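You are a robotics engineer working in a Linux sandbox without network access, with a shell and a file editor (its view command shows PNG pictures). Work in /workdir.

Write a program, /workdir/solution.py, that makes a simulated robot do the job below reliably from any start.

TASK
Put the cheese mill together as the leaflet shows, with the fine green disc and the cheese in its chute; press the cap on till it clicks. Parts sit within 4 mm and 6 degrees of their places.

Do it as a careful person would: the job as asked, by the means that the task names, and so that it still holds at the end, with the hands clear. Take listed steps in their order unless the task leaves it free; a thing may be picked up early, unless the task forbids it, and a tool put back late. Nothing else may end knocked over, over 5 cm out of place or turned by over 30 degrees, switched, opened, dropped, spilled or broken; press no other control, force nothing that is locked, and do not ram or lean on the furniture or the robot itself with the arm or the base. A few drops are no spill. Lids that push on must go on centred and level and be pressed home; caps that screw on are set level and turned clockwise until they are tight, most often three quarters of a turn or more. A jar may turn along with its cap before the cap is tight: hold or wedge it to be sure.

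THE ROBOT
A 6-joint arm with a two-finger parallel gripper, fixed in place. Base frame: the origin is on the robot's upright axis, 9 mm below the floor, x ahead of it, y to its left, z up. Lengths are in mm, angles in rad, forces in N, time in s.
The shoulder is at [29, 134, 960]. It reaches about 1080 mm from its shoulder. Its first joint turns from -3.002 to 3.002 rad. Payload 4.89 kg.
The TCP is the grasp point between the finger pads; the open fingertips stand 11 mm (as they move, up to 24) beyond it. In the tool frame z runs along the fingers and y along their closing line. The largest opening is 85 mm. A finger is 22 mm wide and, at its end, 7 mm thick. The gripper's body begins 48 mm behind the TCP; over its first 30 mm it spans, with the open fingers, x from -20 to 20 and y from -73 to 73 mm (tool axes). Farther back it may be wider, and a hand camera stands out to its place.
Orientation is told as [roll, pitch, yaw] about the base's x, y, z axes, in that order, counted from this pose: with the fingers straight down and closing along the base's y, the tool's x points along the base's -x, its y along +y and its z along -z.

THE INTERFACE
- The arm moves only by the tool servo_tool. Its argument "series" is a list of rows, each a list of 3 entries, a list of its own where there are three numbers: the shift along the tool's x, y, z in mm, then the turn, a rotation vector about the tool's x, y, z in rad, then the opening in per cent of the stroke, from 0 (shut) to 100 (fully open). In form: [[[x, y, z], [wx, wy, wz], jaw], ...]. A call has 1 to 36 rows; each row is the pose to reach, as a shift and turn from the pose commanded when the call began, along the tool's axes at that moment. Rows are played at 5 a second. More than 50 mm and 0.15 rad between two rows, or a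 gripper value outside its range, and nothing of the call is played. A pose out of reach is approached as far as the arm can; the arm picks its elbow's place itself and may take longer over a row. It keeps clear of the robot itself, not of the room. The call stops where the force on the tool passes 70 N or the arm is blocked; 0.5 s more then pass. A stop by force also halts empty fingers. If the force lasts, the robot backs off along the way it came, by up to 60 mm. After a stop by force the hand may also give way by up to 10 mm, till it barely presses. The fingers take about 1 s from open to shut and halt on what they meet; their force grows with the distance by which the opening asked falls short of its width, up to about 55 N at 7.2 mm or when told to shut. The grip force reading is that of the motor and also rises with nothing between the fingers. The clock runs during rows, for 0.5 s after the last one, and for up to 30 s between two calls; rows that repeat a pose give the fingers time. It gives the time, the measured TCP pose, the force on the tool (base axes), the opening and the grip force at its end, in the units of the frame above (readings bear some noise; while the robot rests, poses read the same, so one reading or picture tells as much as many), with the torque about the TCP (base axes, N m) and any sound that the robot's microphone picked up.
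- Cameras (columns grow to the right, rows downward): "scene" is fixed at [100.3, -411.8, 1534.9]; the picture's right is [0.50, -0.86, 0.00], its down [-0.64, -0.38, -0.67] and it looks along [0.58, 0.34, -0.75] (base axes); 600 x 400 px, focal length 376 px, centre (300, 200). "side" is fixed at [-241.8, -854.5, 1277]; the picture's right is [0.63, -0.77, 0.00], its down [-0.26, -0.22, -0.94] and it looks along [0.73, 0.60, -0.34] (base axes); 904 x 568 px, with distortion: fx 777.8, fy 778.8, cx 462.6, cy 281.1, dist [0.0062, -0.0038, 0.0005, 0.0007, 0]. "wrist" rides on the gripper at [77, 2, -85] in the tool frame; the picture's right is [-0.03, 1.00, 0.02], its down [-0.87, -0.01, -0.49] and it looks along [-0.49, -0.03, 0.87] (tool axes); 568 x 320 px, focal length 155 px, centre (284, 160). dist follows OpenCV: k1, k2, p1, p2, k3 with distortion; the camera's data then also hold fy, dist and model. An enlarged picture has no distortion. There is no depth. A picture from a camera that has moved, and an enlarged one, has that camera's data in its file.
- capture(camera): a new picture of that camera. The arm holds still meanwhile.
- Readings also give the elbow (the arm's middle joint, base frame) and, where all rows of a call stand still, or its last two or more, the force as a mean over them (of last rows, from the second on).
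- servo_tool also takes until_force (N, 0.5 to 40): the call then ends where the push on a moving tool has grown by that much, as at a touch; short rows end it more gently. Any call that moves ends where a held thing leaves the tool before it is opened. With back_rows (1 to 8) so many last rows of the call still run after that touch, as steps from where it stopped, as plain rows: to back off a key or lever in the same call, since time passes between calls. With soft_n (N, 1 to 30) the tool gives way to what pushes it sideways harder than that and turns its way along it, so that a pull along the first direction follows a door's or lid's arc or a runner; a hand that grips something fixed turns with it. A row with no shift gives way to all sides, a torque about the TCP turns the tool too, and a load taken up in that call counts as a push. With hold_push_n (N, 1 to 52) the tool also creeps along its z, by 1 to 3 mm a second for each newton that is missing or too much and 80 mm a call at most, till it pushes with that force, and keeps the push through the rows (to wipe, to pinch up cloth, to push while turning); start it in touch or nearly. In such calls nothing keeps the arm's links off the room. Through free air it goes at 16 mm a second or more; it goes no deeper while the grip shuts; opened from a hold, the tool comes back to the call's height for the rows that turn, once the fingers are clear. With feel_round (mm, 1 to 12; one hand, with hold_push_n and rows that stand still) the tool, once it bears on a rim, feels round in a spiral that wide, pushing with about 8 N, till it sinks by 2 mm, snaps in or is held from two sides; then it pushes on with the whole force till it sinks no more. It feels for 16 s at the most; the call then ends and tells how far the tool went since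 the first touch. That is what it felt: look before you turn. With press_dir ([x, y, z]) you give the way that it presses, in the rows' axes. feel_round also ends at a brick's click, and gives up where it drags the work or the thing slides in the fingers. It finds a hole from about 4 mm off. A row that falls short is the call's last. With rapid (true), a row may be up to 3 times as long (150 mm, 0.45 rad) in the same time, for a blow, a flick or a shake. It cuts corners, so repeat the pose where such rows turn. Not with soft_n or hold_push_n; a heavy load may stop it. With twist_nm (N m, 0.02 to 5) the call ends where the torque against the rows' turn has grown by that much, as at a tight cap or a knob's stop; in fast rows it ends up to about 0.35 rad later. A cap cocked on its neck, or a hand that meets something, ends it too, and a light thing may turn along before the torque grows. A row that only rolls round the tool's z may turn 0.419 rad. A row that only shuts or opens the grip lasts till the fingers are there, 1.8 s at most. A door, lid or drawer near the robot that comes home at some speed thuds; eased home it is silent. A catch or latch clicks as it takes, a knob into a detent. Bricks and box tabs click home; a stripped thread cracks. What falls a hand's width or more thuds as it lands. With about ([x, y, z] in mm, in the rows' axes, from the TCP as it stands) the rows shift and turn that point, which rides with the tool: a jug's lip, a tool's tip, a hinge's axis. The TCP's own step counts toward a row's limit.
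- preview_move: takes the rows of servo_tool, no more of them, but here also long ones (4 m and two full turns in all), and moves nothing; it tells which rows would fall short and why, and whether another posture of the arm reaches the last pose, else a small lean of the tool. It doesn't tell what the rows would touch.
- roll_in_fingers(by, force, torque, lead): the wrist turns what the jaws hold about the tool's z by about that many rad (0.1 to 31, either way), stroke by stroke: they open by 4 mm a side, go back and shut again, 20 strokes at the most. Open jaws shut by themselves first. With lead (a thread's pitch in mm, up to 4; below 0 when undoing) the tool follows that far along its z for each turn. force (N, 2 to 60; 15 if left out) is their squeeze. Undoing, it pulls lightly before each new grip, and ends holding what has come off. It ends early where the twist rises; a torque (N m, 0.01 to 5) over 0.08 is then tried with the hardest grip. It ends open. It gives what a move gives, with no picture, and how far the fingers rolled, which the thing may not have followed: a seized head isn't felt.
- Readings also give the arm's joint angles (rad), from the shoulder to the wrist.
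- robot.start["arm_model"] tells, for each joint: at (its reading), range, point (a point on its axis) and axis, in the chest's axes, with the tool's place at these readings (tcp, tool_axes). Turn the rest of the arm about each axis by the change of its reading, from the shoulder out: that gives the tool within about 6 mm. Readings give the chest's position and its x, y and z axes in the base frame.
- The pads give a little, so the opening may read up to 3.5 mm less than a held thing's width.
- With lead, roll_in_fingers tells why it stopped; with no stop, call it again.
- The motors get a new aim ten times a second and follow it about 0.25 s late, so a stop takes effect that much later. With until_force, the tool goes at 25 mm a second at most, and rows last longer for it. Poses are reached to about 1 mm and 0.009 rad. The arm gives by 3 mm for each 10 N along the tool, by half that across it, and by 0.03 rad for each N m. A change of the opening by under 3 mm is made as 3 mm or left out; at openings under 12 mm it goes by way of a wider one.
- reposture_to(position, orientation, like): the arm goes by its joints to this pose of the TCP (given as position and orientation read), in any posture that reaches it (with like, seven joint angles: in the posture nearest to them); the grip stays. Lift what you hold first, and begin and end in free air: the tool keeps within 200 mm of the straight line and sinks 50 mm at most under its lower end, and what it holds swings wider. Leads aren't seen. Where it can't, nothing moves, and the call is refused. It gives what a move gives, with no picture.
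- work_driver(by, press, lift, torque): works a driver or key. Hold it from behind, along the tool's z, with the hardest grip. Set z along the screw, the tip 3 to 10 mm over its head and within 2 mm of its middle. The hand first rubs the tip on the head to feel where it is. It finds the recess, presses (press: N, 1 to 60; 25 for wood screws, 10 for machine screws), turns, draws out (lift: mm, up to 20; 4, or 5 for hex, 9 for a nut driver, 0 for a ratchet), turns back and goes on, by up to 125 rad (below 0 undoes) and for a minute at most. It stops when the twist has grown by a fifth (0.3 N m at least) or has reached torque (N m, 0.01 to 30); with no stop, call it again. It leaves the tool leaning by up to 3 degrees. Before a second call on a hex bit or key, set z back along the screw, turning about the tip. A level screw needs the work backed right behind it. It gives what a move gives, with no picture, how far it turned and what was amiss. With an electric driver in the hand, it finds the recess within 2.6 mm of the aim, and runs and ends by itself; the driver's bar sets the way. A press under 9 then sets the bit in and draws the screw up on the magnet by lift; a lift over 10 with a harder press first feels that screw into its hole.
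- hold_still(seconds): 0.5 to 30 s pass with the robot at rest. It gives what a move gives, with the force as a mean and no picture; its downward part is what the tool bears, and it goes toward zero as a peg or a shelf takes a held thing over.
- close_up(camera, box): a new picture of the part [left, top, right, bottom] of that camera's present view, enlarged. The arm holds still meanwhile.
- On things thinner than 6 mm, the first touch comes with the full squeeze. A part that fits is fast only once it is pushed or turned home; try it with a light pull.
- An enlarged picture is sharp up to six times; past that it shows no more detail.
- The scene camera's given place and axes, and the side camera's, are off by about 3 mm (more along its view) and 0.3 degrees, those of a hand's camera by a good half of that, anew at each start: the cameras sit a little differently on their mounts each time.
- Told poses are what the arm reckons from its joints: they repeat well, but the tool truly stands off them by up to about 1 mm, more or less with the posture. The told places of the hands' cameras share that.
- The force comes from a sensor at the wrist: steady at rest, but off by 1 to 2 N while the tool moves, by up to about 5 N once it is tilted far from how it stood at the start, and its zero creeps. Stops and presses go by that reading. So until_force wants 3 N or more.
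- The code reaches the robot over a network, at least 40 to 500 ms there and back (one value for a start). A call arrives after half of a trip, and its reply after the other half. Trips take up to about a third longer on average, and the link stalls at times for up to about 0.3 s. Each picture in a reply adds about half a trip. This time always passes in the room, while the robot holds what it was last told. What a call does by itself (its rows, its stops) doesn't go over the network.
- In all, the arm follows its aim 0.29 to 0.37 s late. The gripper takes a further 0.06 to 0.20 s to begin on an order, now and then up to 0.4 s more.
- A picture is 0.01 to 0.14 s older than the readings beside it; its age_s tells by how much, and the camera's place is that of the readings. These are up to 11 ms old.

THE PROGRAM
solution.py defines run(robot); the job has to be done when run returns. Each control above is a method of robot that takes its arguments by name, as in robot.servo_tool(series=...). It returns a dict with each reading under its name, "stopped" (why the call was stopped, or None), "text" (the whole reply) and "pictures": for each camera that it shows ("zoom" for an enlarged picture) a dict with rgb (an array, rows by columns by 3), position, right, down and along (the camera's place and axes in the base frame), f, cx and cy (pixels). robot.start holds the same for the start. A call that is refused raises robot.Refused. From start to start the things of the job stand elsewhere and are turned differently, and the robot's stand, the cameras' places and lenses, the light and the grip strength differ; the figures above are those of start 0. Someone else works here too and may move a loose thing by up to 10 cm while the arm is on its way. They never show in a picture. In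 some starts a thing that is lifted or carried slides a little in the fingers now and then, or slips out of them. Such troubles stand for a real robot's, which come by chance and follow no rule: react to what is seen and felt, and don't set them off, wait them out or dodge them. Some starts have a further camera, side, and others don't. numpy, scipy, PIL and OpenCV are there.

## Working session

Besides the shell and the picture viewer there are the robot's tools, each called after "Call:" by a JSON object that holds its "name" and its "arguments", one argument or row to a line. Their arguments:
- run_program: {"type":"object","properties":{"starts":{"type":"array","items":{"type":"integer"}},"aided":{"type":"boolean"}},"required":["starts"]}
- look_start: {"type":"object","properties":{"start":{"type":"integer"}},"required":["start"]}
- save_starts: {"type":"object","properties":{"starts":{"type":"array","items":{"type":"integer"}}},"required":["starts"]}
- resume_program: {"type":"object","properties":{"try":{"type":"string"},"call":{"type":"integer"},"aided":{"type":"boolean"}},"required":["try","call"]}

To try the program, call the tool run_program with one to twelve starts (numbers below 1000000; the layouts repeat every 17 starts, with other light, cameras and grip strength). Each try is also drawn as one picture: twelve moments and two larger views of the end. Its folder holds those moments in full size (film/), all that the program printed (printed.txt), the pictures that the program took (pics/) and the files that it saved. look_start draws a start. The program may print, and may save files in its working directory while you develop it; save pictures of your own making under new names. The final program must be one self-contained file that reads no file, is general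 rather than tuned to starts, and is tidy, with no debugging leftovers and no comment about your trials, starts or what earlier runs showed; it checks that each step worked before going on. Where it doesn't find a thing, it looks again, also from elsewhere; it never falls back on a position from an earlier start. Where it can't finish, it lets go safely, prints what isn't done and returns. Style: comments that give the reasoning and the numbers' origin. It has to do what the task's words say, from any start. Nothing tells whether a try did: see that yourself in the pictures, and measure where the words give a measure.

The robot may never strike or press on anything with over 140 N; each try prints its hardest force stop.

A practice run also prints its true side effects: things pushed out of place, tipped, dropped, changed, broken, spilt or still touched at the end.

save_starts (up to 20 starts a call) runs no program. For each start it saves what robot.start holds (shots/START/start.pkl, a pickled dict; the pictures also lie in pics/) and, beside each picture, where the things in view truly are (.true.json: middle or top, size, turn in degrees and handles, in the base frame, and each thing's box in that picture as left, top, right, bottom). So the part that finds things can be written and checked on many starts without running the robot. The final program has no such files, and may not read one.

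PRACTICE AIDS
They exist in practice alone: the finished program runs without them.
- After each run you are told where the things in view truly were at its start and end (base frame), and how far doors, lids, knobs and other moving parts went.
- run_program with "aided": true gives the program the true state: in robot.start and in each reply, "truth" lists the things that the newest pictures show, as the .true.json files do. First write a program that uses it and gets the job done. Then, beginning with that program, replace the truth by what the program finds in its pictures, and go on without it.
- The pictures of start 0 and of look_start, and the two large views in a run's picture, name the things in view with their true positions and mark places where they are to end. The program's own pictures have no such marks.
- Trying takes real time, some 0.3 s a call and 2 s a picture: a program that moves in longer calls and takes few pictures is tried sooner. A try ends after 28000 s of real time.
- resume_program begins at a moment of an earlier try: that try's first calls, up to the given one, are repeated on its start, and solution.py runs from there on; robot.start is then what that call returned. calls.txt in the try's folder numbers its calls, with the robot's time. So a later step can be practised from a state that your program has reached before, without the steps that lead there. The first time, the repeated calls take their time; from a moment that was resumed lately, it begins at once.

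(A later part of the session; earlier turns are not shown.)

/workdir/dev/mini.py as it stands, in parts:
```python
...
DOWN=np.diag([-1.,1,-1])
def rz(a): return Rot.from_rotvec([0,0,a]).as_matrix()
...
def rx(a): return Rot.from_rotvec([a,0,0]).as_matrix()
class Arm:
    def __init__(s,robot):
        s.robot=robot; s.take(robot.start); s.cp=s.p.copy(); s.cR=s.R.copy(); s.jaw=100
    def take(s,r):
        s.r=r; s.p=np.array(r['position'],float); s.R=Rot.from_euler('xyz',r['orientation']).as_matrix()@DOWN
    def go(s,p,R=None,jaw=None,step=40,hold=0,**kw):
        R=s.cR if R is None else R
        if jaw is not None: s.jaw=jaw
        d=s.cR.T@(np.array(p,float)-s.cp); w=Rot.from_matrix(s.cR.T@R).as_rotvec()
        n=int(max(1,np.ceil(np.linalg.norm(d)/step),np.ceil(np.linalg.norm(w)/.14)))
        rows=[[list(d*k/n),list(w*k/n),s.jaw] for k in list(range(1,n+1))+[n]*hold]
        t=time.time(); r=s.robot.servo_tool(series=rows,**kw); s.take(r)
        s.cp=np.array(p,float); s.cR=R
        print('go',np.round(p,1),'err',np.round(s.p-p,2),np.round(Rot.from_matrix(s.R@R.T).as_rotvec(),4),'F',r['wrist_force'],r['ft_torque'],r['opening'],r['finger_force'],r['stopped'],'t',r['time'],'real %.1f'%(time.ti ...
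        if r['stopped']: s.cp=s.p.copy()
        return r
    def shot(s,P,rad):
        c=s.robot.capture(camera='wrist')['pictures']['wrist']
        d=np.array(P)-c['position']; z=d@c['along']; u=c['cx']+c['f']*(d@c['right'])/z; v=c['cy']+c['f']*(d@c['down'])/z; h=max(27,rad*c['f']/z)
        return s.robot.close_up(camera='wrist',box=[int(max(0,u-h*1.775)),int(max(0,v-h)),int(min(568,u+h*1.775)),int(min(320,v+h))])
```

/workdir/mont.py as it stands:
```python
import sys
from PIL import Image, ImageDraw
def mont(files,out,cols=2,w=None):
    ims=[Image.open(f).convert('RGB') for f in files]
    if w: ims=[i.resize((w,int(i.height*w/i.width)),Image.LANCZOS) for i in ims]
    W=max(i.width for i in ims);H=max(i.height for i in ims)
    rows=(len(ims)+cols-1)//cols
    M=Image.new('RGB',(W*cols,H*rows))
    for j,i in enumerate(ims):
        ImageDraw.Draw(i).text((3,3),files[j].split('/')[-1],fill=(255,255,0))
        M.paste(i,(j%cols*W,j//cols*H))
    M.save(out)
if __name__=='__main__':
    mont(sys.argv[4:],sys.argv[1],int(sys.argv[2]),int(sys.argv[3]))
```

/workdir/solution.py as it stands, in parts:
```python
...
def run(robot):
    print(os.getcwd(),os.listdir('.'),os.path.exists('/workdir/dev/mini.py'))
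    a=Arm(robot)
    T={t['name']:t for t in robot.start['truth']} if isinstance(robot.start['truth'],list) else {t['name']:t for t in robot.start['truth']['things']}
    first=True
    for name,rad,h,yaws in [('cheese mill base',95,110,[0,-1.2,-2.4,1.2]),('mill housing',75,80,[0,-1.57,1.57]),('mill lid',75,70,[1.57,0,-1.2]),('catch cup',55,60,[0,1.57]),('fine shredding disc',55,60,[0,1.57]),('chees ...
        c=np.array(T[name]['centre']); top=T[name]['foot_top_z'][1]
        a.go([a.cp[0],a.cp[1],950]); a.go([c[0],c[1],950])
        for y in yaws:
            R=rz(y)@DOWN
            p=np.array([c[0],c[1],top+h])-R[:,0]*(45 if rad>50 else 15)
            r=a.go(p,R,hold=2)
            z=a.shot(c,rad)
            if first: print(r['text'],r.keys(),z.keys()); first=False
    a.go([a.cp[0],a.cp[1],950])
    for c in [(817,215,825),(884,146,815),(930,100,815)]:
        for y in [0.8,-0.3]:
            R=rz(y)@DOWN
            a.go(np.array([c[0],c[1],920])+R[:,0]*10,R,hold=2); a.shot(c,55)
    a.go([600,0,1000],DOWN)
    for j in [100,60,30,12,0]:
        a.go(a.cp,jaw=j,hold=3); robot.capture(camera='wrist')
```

```bash
cd /workdir; D=$(ls -d runs/* | tail -1); head -c 7000 $D/printed.txt; ls $D/pics | grep png | tr '\n' ' '
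```

```text
/workdir/runs/003_start0 ['.link', 'solution.py', 'printed.txt', 'pics'] True
go [499.9 239.5 950. ] err [ 0.1 -0.2  0.3] [-0.     0.001  0.   ] F [-0.1, -0.5, 0.2] [0.07, -0.01, 0.01] 85.1 0.2 None t 1.6 real 0.6 []
go [ 682. -121.  950.] err [-0.3 -1.   0.2] [ 0.002  0.    -0.   ] F [-0.4, 0.0, -0.8] [0.0, -0.05, -0.01] 85.1 0.1 None t 4.5 real 1.1 []
go [ 727. -121.  897.] err [-0.7  0.   0. ] [0.    0.    0.002] F [-0.5, 0.1, -0.2] [-0.02, -0.08, 0.0] 85.1 0.1 None t 6.1 real 0.6 []
time: 6.1
position: [726.3, -121.0, 897.0]
orientation: [0.0, 0.0, 0.002]
wrist_force: [-0.5, 0.1, -0.2]
mean force: [0.39, -0.09, -0.57]
ft_torque: [-0.02, -0.08, 0.0]
opening: 85.1
finger_force: 0.1
joint angles: [-0.379, 0.539, 0.0, 1.524, 2.063, 1.571, -0.38]
elbow: [265.1, -74.0, 1325.0]
joints allow a turn about the tool's z of: [3.316, -2.618]
chest position: [0.0, 0.1, 960.0]
chest axes: [[1.0, 0.0, 0.0], [0.0, 1.0, 0.0], [0.0, 0.0, 1.0]] dict_keys(['stopped', 'text', 'time', 'position', 'orientation', 'wrist_force', 'mean force', 'ft_torque', 'opening', 'finger_force', 'joint angles', 'elbow', "joints allow a turn about the tool's z of", 'chest position', 'chest axes', 'truth', 'pictures']) dict_keys(['stopped', 'text', '2.19 times; it has an f, cx and cy of its own', 'truth', 'pictures'])
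go [ 698.3 -162.9  897. ] err [-0.81 -0.36  0.2 ] [-0.0011 -0.0026 -0.001 ] F [0.0, 0.7, -0.6] [-0.09, 0.0, -0.01] 85.1 0.1 None t 9.2 real 1.1 []
go [ 648.8 -151.4  897. ] err [-0.22 -0.4   0.1 ] [-0.0001 -0.0028 -0.002 ] F [0.5, 0.4, -0.8] [-0.05, 0.06, 0.0] 85.1 0.0 None t 12.4 real 1.2 []
go [698.3 -79.1 897. ] err [-30.21 -43.84   0.2 ] [2.000e-04 5.000e-03 1.607e+00] F [-0.8, -0.3, -0.6] [0.04, -0.12, -0.01] 85.1 0.1 None t 15.2 real 1.0 []
go [698.3 -79.1 950. ] err [-30.31 -43.84   0.5 ] [-0.0019  0.0041  1.607 ] F [-0.1, 0.0, -1.1] [0.01, -0.03, -0.01] 85.1 0.0 None t 16.5 real 0.5 []
go [830.  -3. 950.] err [-1.725e+02 -1.057e+02 -1.000e-01] [ 0.0063 -0.0082  1.615 ] F [-0.1, 0.0, -0.6] [0.01, -0.02, -0.01] 85.1 0.1 None t 17.5 real 0.4 []
go [875.  -3. 851.] err [-217.5 -105.9   98.8] [ 7.000e-04 -1.310e-02  2.815e+00] F [0.1, 0.2, -0.4] [-0.02, 0.0, -0.01] 85.1 0.0 None t 18.5 real 0.5 []
go [830. -48. 851.] err [-173.14  -62.2    98.3 ] [ 0.0072  0.008  -1.8982] F [-0.2, 0.3, -0.8] [-0.04, -0.04, 0.0] 85.1 0.0 None t 19.6 real 0.4 []
go [830.  42. 851.] err [ -88.14 -181.2    98.3 ] [ 0.0118  0.0056 -1.9   ] F [-0.4, 0.3, -1.1] [-0.05, -0.05, -0.01] 85.1 0.0 None t 25.6 real 2.3 []
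go [830.  42. 950.] err [ -88.54 -182.     98.5 ] [ 0.0114  0.0081 -1.9   ] F [-0.1, 0.2, -0.3] [-0.02, 0.0, -0.02] 85.1 0.2 None t 27.2 real 0.6 []
go [722. 132. 950.] err [ 139.6 -198.9   99.6] [ 0.0105  0.0075 -1.9   ] F [-0.2, -0.6, -0.3] [0.08, -0.05, 0.0] 85.1 0.1 None t 28.8 real 0.6 []
go [722. 177. 855.] err [ 182.56 -257.7   100.1 ] [ 0.0114  0.0081 -1.9   ] F [0.0, -0.1, 0.3] [0.02, 0.0, 0.0] 85.1 0.1 None t 30.6 real 0.8 []
Traceback (most recent call last):
  File "solution.py", line 39, in run
    z=a.shot(c,rad)
  File "solution.py", line 26, in shot
    return s.robot.close_up(camera='wrist',box=[int(max(0,u-h*1.775)),int(max(0,v-h)),int(min(568,u+h*1.775)),int(min(320,v+h))])
           ~~~~~~~~~~~~~~~~^^^^^^^^^^^^^^^^^^^^^^^^^^^^^^^^^^^^^^^^^^^^^^^^^^^^^^^^^^^^^^^^^^^^^^^^^^^^^^^^^^^^^^^^^^^^^^^^^^^^^^
Refused: -45 is not a number from 0 to 320
000_scene.png 000_side.png 000_wrist.png 005_wrist.png 006_zoom.png 008_wrist.png 009_zoom.png 012_wrist.png 013_zoom.png 015_wrist.png 016_zoom.png 021_wrist.png 022_zoom.png 024_wrist.png 025_zoom.png 028_wrist.png 029_zoom.png 033_wrist.png 
```

```bash
cd /workdir; python3 - <<'E'
s=open('dev/mini.py').read()
s=s.replace("        n=int(max(1,","""        yw=lambda M,q:(np.arctan2(-M[1,0],-M[0,0])-az(q)+np.pi)%(2*np.pi)-np.pi+az(q)
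        dy=yw(R,p)-yw(s.cR,s.cp)
        if abs(dy)>np.pi-1e-6 and w[2]*dy>0: w=w*(1-2*np.pi/np.linalg.norm(w))
        n=int(max(1,""")
s=s.replace("class Arm:","""def az(p): return np.arctan2(p[1],p[0]-60)-np.arcsin(127/np.hypot(p[1],p[0]-60))
LOG=open('log.txt','a')
def log(*a): print(*a,file=LOG,flush=True)
np.set_printoptions(suppress=True,linewidth=200)
class Arm:""").replace("print('go'","log('go'").replace(",list(r['pictures'])","")
s=s.replace("c=s.robot.capture(camera='wrist')['pictures']['wrist']","c=dict(s.c0); c['position']=s.p+s.R@s.ct\n        for k in ('right','down','along'): c[k]=s.R@s.R0.T@c[k]")
s=s.replace("s.jaw=100\n","s.jaw=100\n        s.c0=robot.start['pictures']['wrist']; s.R0=s.R.copy(); s.ct=s.R.T@(s.c0['position']-s.p)\n")
open('dev/mini.py','w').write(s)
E
cat dev/mini.py - > solution.py <<'E'
def run(robot):
    a=Arm(robot)
    T={t['name']:t for t in robot.start['truth']}
    for name,rad,h,yaws in [('cheese mill base',95,110,[-2.4,-1.2,0,1.2]),('mill housing',75,80,[1.57,0,-1.57]),('mill lid',75,70,[-1.2,0,1.57]),('catch cup',55,60,[1.57,0]),('fine shredding disc',55,60,[0,1.57]),('cheese cube',20,40,[1.57,0]),('spindle cap',20,40,[0,-1.57]),('cheese pusher',30,40,[-1.57,0])]:
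        c=np.array(T[name]['centre']); top=T[name]['foot_top_z'][1]
        a.go([a.cp[0],a.cp[1],950]); a.go([c[0],c[1],950])
        for y in yaws:
            R=rz(y)@DOWN
            p=np.array([c[0],c[1],top+h])-R[:,0]*(45 if rad>50 else 15)
            r=a.go(p,R,hold=2)
            z=a.shot(c,rad)
    a.go([a.cp[0],a.cp[1],950])
    for c in [(817,215,825),(884,146,815),(930,100,815)]:
        for y in [0.8,-0.3]:
            R=rz(y)@DOWN
            a.go(np.array([c[0],c[1],920])+R[:,0]*10,R,hold=2); a.shot(c,55)
    a.go([600,0,1000],DOWN)
    for j in [100,60,30,12,0]:
        a.go(a.cp,jaw=j,hold=3); robot.capture(camera='wrist')
    log('settle')
    a.go([650,-100,950])
    for k in range(3):
        r=robot.hold_still(seconds=0.5); log(r['position'],r['orientation'],r['wrist_force'],r.get('mean force'),r['ft_torque'])
    for k in range(6): a.go(a.cp+[0.3,0,0])
    for k in range(6): a.go(a.cp+[-0.3,0,0])
    for k in range(6): a.go(a.cp+[0,0.3,0])
    for k in range(6): a.go(a.cp+[0,-0.3,0])
    for k in range(3): a.go(a.cp+[0,0,-10])
    for k in range(3): a.go(a.cp+[0,0,10])
E
```

```text
(no output)
```

Call:
{"name": "run_program", "arguments": {
  "starts": [0],
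  "aided": true
}}

```text
start 0: the program ran to its end; ended at 157 s after 114 calls; force stops 0; side effects: none; picture: runs/004_start0/film.png
truly, at the start (base frame, mm): cheese mill base middle [682.0, -121.0, 768.0], turned -119.0 degrees; mill leg middle [783.0, 249.0, 812.0], turned 174.0 degrees; mill leg middle [817.0, 215.0, 812.0], turned -95.0 degrees; mill leg middle [850.0, 181.0, 812.0], turned 127.0 degrees; catch cup middle [499.0, -175.0, 773.0], turned -124.0 degrees; mill housing middle [830.0, -3.0, 760.0], turned 68.0 degrees; mill spindle middle [884.0, 146.0, 809.0], turned 166.0 degrees; fine shredding disc middle [430.0, -290.0, 758.0], turned -105.0 degrees; mill lid middle [722.0, 132.0, 767.0], turned 138.0 degrees; cheese cube middle [642.0, -426.0, 760.0], turned 2.0 degrees; cheese pusher middle [886.0, -197.0, 767.0], turned -167.0 degrees; mill crank middle [943.0, 86.0, 814.0], turned -46.0 degrees; spindle cap middle [659.0, -476.0, 757.0], turned 63.0 degrees
truly, at the end (base frame, mm): cheese mill base middle [682.0, -121.0, 768.0], turned -119.0 degrees; mill leg middle [783.0, 249.0, 812.0], turned 174.0 degrees; mill leg middle [817.0, 215.0, 812.0], turned -95.0 degrees; mill leg middle [850.0, 181.0, 812.0], turned 127.0 degrees; catch cup middle [499.0, -175.0, 773.0], turned -124.0 degrees; mill housing middle [830.0, -3.0, 760.0], turned 68.0 degrees; mill spindle middle [884.0, 146.0, 809.0], turned 166.0 degrees; fine shredding disc middle [430.0, -290.0, 758.0], turned -105.0 degrees; mill lid middle [722.0, 132.0, 767.0], turned 138.0 degrees; cheese cube middle [642.0, -426.0, 760.0], turned 2.0 degrees; cheese pusher middle [886.0, -197.0, 767.0], turned -167.0 degrees; mill crank middle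 [943.0, 86.0, 814.0], turned -46.0 degrees; spindle cap middle [659.0, -476.0, 757.0], turned 63.0 degrees; coarse shredding disc middle [659.0, -285.0, 758.0], turned -132.0 degrees; parts block middle [853.0, 178.0, 775.0], turned -46.0 degrees; cheese mill leaflet middle [962.0, -361.0, 890.0], turned -123.0 degrees
```

```bash
cd /workdir; D=$(ls -d runs/* | tail -1); tail -42 $D/log.txt | cut -c1-150; ls $D/pics | grep png | tr '\n' ' '
```

```text
go [920.4 103.  920. ] err [-0.15 -0.66  0.  ] [ 0.     0.    -0.002] F [0.3, -0.3, -0.6] [0.05, 0.03, 0.0] 85.1 0.0 None t 110.4 real 1.0
go [ 600    0 1000] err [-0.9 -0.3 -0.2] [-0.003 -0.003 -0.002] F [0.1, 0.4, -0.5] [-0.05, 0.03, -0.01] 85.1 0.0 None t 113.0 real 1.0
go [ 600.    0. 1000.] err [-0.4 -0.3 -0.1] [-0.003  0.    -0.002] F [0.2, 0.0, -0.5] [0.01, 0.02, -0.01] 85.1 0.2 None t 114.6 real 0.6
go [ 600.    0. 1000.] err [-0.4 -0.3 -0.1] [-0.003  0.    -0.002] F [0.0, -0.1, -0.6] [0.03, -0.01, -0.01] 51.3 0.1 None t 116.8 real 0.8
go [ 600.    0. 1000.] err [-0.4 -0.3 -0.1] [-0.003  0.    -0.002] F [0.1, 0.1, -0.4] [0.01, 0.0, -0.01] 25.3 0.1 None t 119.1 real 0.8
go [ 600.    0. 1000.] err [-0.4 -0.3 -0.1] [-0.003  0.    -0.002] F [0.1, 0.0, -0.3] [0.02, 0.02, -0.01] 10.3 0.1 None t 121.0 real 0.7
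go [ 600.    0. 1000.] err [-0.4 -0.3 -0.1] [-0.003  0.    -0.002] F [0.2, 0.1, -0.2] [0.0, 0.03, 0.0] 0.0 40.3 None t 123.0 real 0.9
settle
go [ 650 -100  950] err [-0.7 -0.8 -0.5] [-0.002  0.    -0.002] F [-0.3, 0.3, 0.1] [-0.05, -0.04, -0.01] 0.0 40.9 None t 124.7 real 0.8
[649.1, -100.6, 949.7] [-0.003, 0.0, -0.002] [-0.3, 0.5, 0.4] [-0.26, 0.51, 0.12] [-0.07, -0.04, 0.0]
[649.1, -100.6, 949.7] [-0.003, 0.0, -0.002] [-0.2, 0.5, 0.1] [-0.25, 0.53, 0.12] [-0.07, -0.03, 0.0]
[649.1, -100.6, 949.7] [-0.003, 0.0, -0.002] [-0.3, 0.6, 0.0] [-0.24, 0.5, 0.14] [-0.09, -0.04, 0.0]
go [ 650.3 -100.   950. ] err [-1.2 -0.6 -0.3] [-0.003  0.    -0.002] F [-0.2, 0.4, 0.3] [-0.06, -0.03, 0.0] 0.0 40.7 None t 128.9 real 0.6
go [ 650.6 -100.   950. ] err [-0.7 -0.2 -0.1] [-0.003  0.    -0.002] F [-0.2, 0.6, 0.0] [-0.08, -0.03, 0.0] 0.0 40.6 None t 129.9 real 0.5
go [ 650.9 -100.   950. ] err [-1.  -0.2 -0.1] [-0.003  0.    -0.002] F [-0.2, 0.4, 0.0] [-0.05, -0.03, 0.0] 0.0 40.4 None t 130.9 real 0.5
go [ 651.2 -100.   950. ] err [-0.6 -0.9 -0.3] [-0.003  0.    -0.002] F [-0.3, 0.5, -0.1] [-0.07, -0.05, 0.0] 0.0 40.8 None t 131.8 real 0.5
go [ 651.5 -100.   950. ] err [-1.  -0.6 -0.2] [-0.003  0.    -0.002] F [-0.4, 0.5, 0.0] [-0.06, -0.06, 0.0] 0.0 40.5 None t 132.8 real 0.5
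go [ 651.8 -100.   950. ] err [-0.6  0.  -0.2] [-0.003  0.    -0.002] F [-0.6, 0.1, 0.0] [-0.01, -0.08, 0.0] 0.0 40.5 None t 133.8 real 0.5
go [ 651.5 -100.   950. ] err [-0.4  0.  -0.2] [-0.003  0.    -0.002] F [-0.4, 0.1, -0.2] [-0.02, -0.07, 0.0] 0.0 40.4 None t 134.7 real 0.5
go [ 651.2 -100.   950. ] err [-0.8 -0.6  0.1] [-0.003  0.    -0.002] F [-0.2, 0.0, -0.3] [0.0, -0.03, -0.01] 0.0 40.9 None t 135.7 real 0.6
go [ 650.9 -100.   950. ] err [-0.5 -0.6  0.1] [-0.003  0.    -0.002] F [-0.2, 0.1, -0.3] [-0.02, -0.03, -0.01] 0.0 40.6 None t 136.7 real 0.5
go [ 650.6 -100.   950. ] err [-0.2 -0.6  0.1] [-0.003  0.    -0.002] F [-0.3, -0.1, -0.3] [0.01, -0.05, -0.01] 0.0 41.0 None t 137.6 real 0.5
go [ 650.3 -100.   950. ] err [ 0.1 -0.6  0.1] [-0.003  0.    -0.002] F [-0.2, 0.0, -0.3] [0.0, -0.02, -0.01] 0.0 40.3 None t 138.6 real 0.5
go [ 650. -100.  950.] err [-0.9 -0.2 -0.2] [-0.003  0.    -0.002] F [0.2, 0.0, -0.5] [0.0, 0.02, -0.01] 0.0 40.1 None t 139.5 real 0.5
go [650.  -99.7 950. ] err [-0.9 -0.5 -0.2] [-0.003  0.    -0.002] F [0.3, -0.1, -0.6] [0.01, 0.04, -0.01] 0.0 40.4 None t 140.5 real 0.5
go [650.  -99.4 950. ] err [-0.9 -0.8 -0.2] [-0.003  0.    -0.002] F [0.2, -0.2, -0.5] [0.03, 0.03, -0.01] 0.0 40.5 None t 141.5 real 0.6
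go [650.  -99.1 950. ] err [-0.1 -0.7 -0.2] [-0.003  0.    -0.002] F [0.6, 0.1, -0.3] [-0.02, 0.07, 0.0] 0.0 40.9 None t 142.4 real 0.5
go [650.  -98.8 950. ] err [-0.1 -1.  -0.2] [-0.003  0.    -0.002] F [0.7, 0.2, -0.1] [-0.02, 0.08, 0.0] 0.0 40.8 None t 143.4 real 0.6
go [650.  -98.5 950. ] err [-0.8 -0.3 -0.1] [-0.003  0.    -0.002] F [0.3, 0.1, -0.3] [-0.01, 0.03, 0.0] 0.0 41.0 None t 144.3 real 0.5
go [650.  -98.2 950. ] err [-0.8 -0.6 -0.1] [-0.003  0.    -0.002] F [0.3, 0.0, -0.4] [0.0, 0.03, 0.0] 0.0 41.0 None t 145.3 real 0.5
go [650.  -98.5 950. ] err [-0.8 -0.3 -0.1] [-0.003  0.    -0.002] F [0.3, 0.1, -0.2] [-0.01, 0.02, 0.0] 0.0 40.9 None t 146.3 real 0.5
go [650.  -98.8 950. ] err [-0.8  0.  -0.1] [-0.003  0.    -0.002] F [0.3, -0.1, -0.2] [0.02, 0.02, -0.01] 0.0 41.0 None t 147.2 real 0.5
go [650.  -99.1 950. ] err [-0.2 -0.4 -0.2] [-0.003  0.    -0.002] F [0.1, 0.0, -0.2] [0.0, 0.02, 0.0] 0.0 40.8 None t 148.2 real 0.5
go [650.  -99.4 950. ] err [-0.2 -0.2 -0.2] [-0.003  0.    -0.002] F [0.0, 0.0, -0.2] [0.0, 0.0, 0.0] 0.0 40.7 None t 149.2 real 0.5
go [650.  -99.7 950. ] err [-0.2  0.1 -0.2] [-0.003  0.    -0.002] F [-0.1, 0.0, -0.1] [0.0, -0.01, -0.01] 0.0 40.7 None t 150.1 real 0.5
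go [ 650. -100.  950.] err [-0.9 -0.4 -0.2] [-0.003  0.    -0.002] F [0.3, 0.1, -0.1] [-0.01, 0.03, -0.01] 0.0 40.6 None t 151.1 real 0.6
go [ 650. -100.  940.] err [-0.7 -0.3  0.7] [-0.003  0.    -0.002] F [0.4, -0.3, 0.2] [0.04, 0.04, 0.0] 0.0 40.9 None t 152.1 real 0.5
go [ 650. -100.  930.] err [-0.8 -0.4  0. ] [-0.003  0.    -0.002] F [0.3, -0.2, 0.3] [0.03, 0.03, 0.0] 0.0 40.9 None t 153.0 real 0.5
go [ 650. -100.  920.] err [-0.8 -0.4  0.4] [-0.003  0.    -0.002] F [-0.1, -0.1, 0.1] [0.01, -0.02, 0.0] 0.0 40.7 None t 154.0 real 0.5
go [ 650. -100.  930.] err [-0.8 -0.3  0.2] [-0.003  0.    -0.002] F [0.2, 0.2, -0.6] [-0.03, 0.02, -0.02] 0.0 41.1 None t 155.0 real 0.5
go [ 650. -100.  940.] err [-0.6 -0.7  0.2] [-0.003  0.    -0.002] F [0.2, -0.4, -0.9] [0.06, 0.02, -0.02] 0.0 40.7 None t 155.9 real 0.5
go [ 650. -100.  950.] err [-1.  -0.3  0.3] [-0.003  0.    -0.002] F [0.1, 0.2, -0.8] [-0.03, 0.01, -0.02] 0.0 40.9 None t 156.9 real 0.5
000_scene.png 000_side.png 000_wrist.png 005_zoom.png 007_zoom.png 010_zoom.png 012_zoom.png 017_zoom.png 020_zoom.png 022_zoom.png 027_zoom.png 030_zoom.png 032_zoom.png 037_zoom.png 040_zoom.png 045_zoom.png 047_zoom.png 052_zoom.png 055_zoom.png 059_zoom.png 062_zoom.png 067_zoom.png 070_zoom.png 074_zoom.png 076_zoom.png 079_zoom.png 081_zoom.png 084_zoom.png 086_zoom.png 090_wrist.png 092_wrist.png 094_wrist.png 097_wrist.png 099_wrist.png 
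```

```bash
cd /workdir; P=runs/004_start0/pics; python3 mont.py pics/a.png 3 0 $P/{005,007,017,020,027,030,037,045,052,059,067,070}_zoom.png;  python3 mont.py pics/b.png 3 0 $P/0{74,76,79,81,84,86}_zoom.png $P/09?_wrist.png; cat $P/005_zoom.json
```

```text
{"position": [706.2, -101.6, 982.0], "right": [0.6565, -0.7541, -0.0163], "down": [-0.6531, -0.5792, 0.4878], "along": [-0.3772, -0.3095, -0.8728], "f": 339.1, "cx": 280.7, "cy": 291.5, "age_s": 0.046}
```

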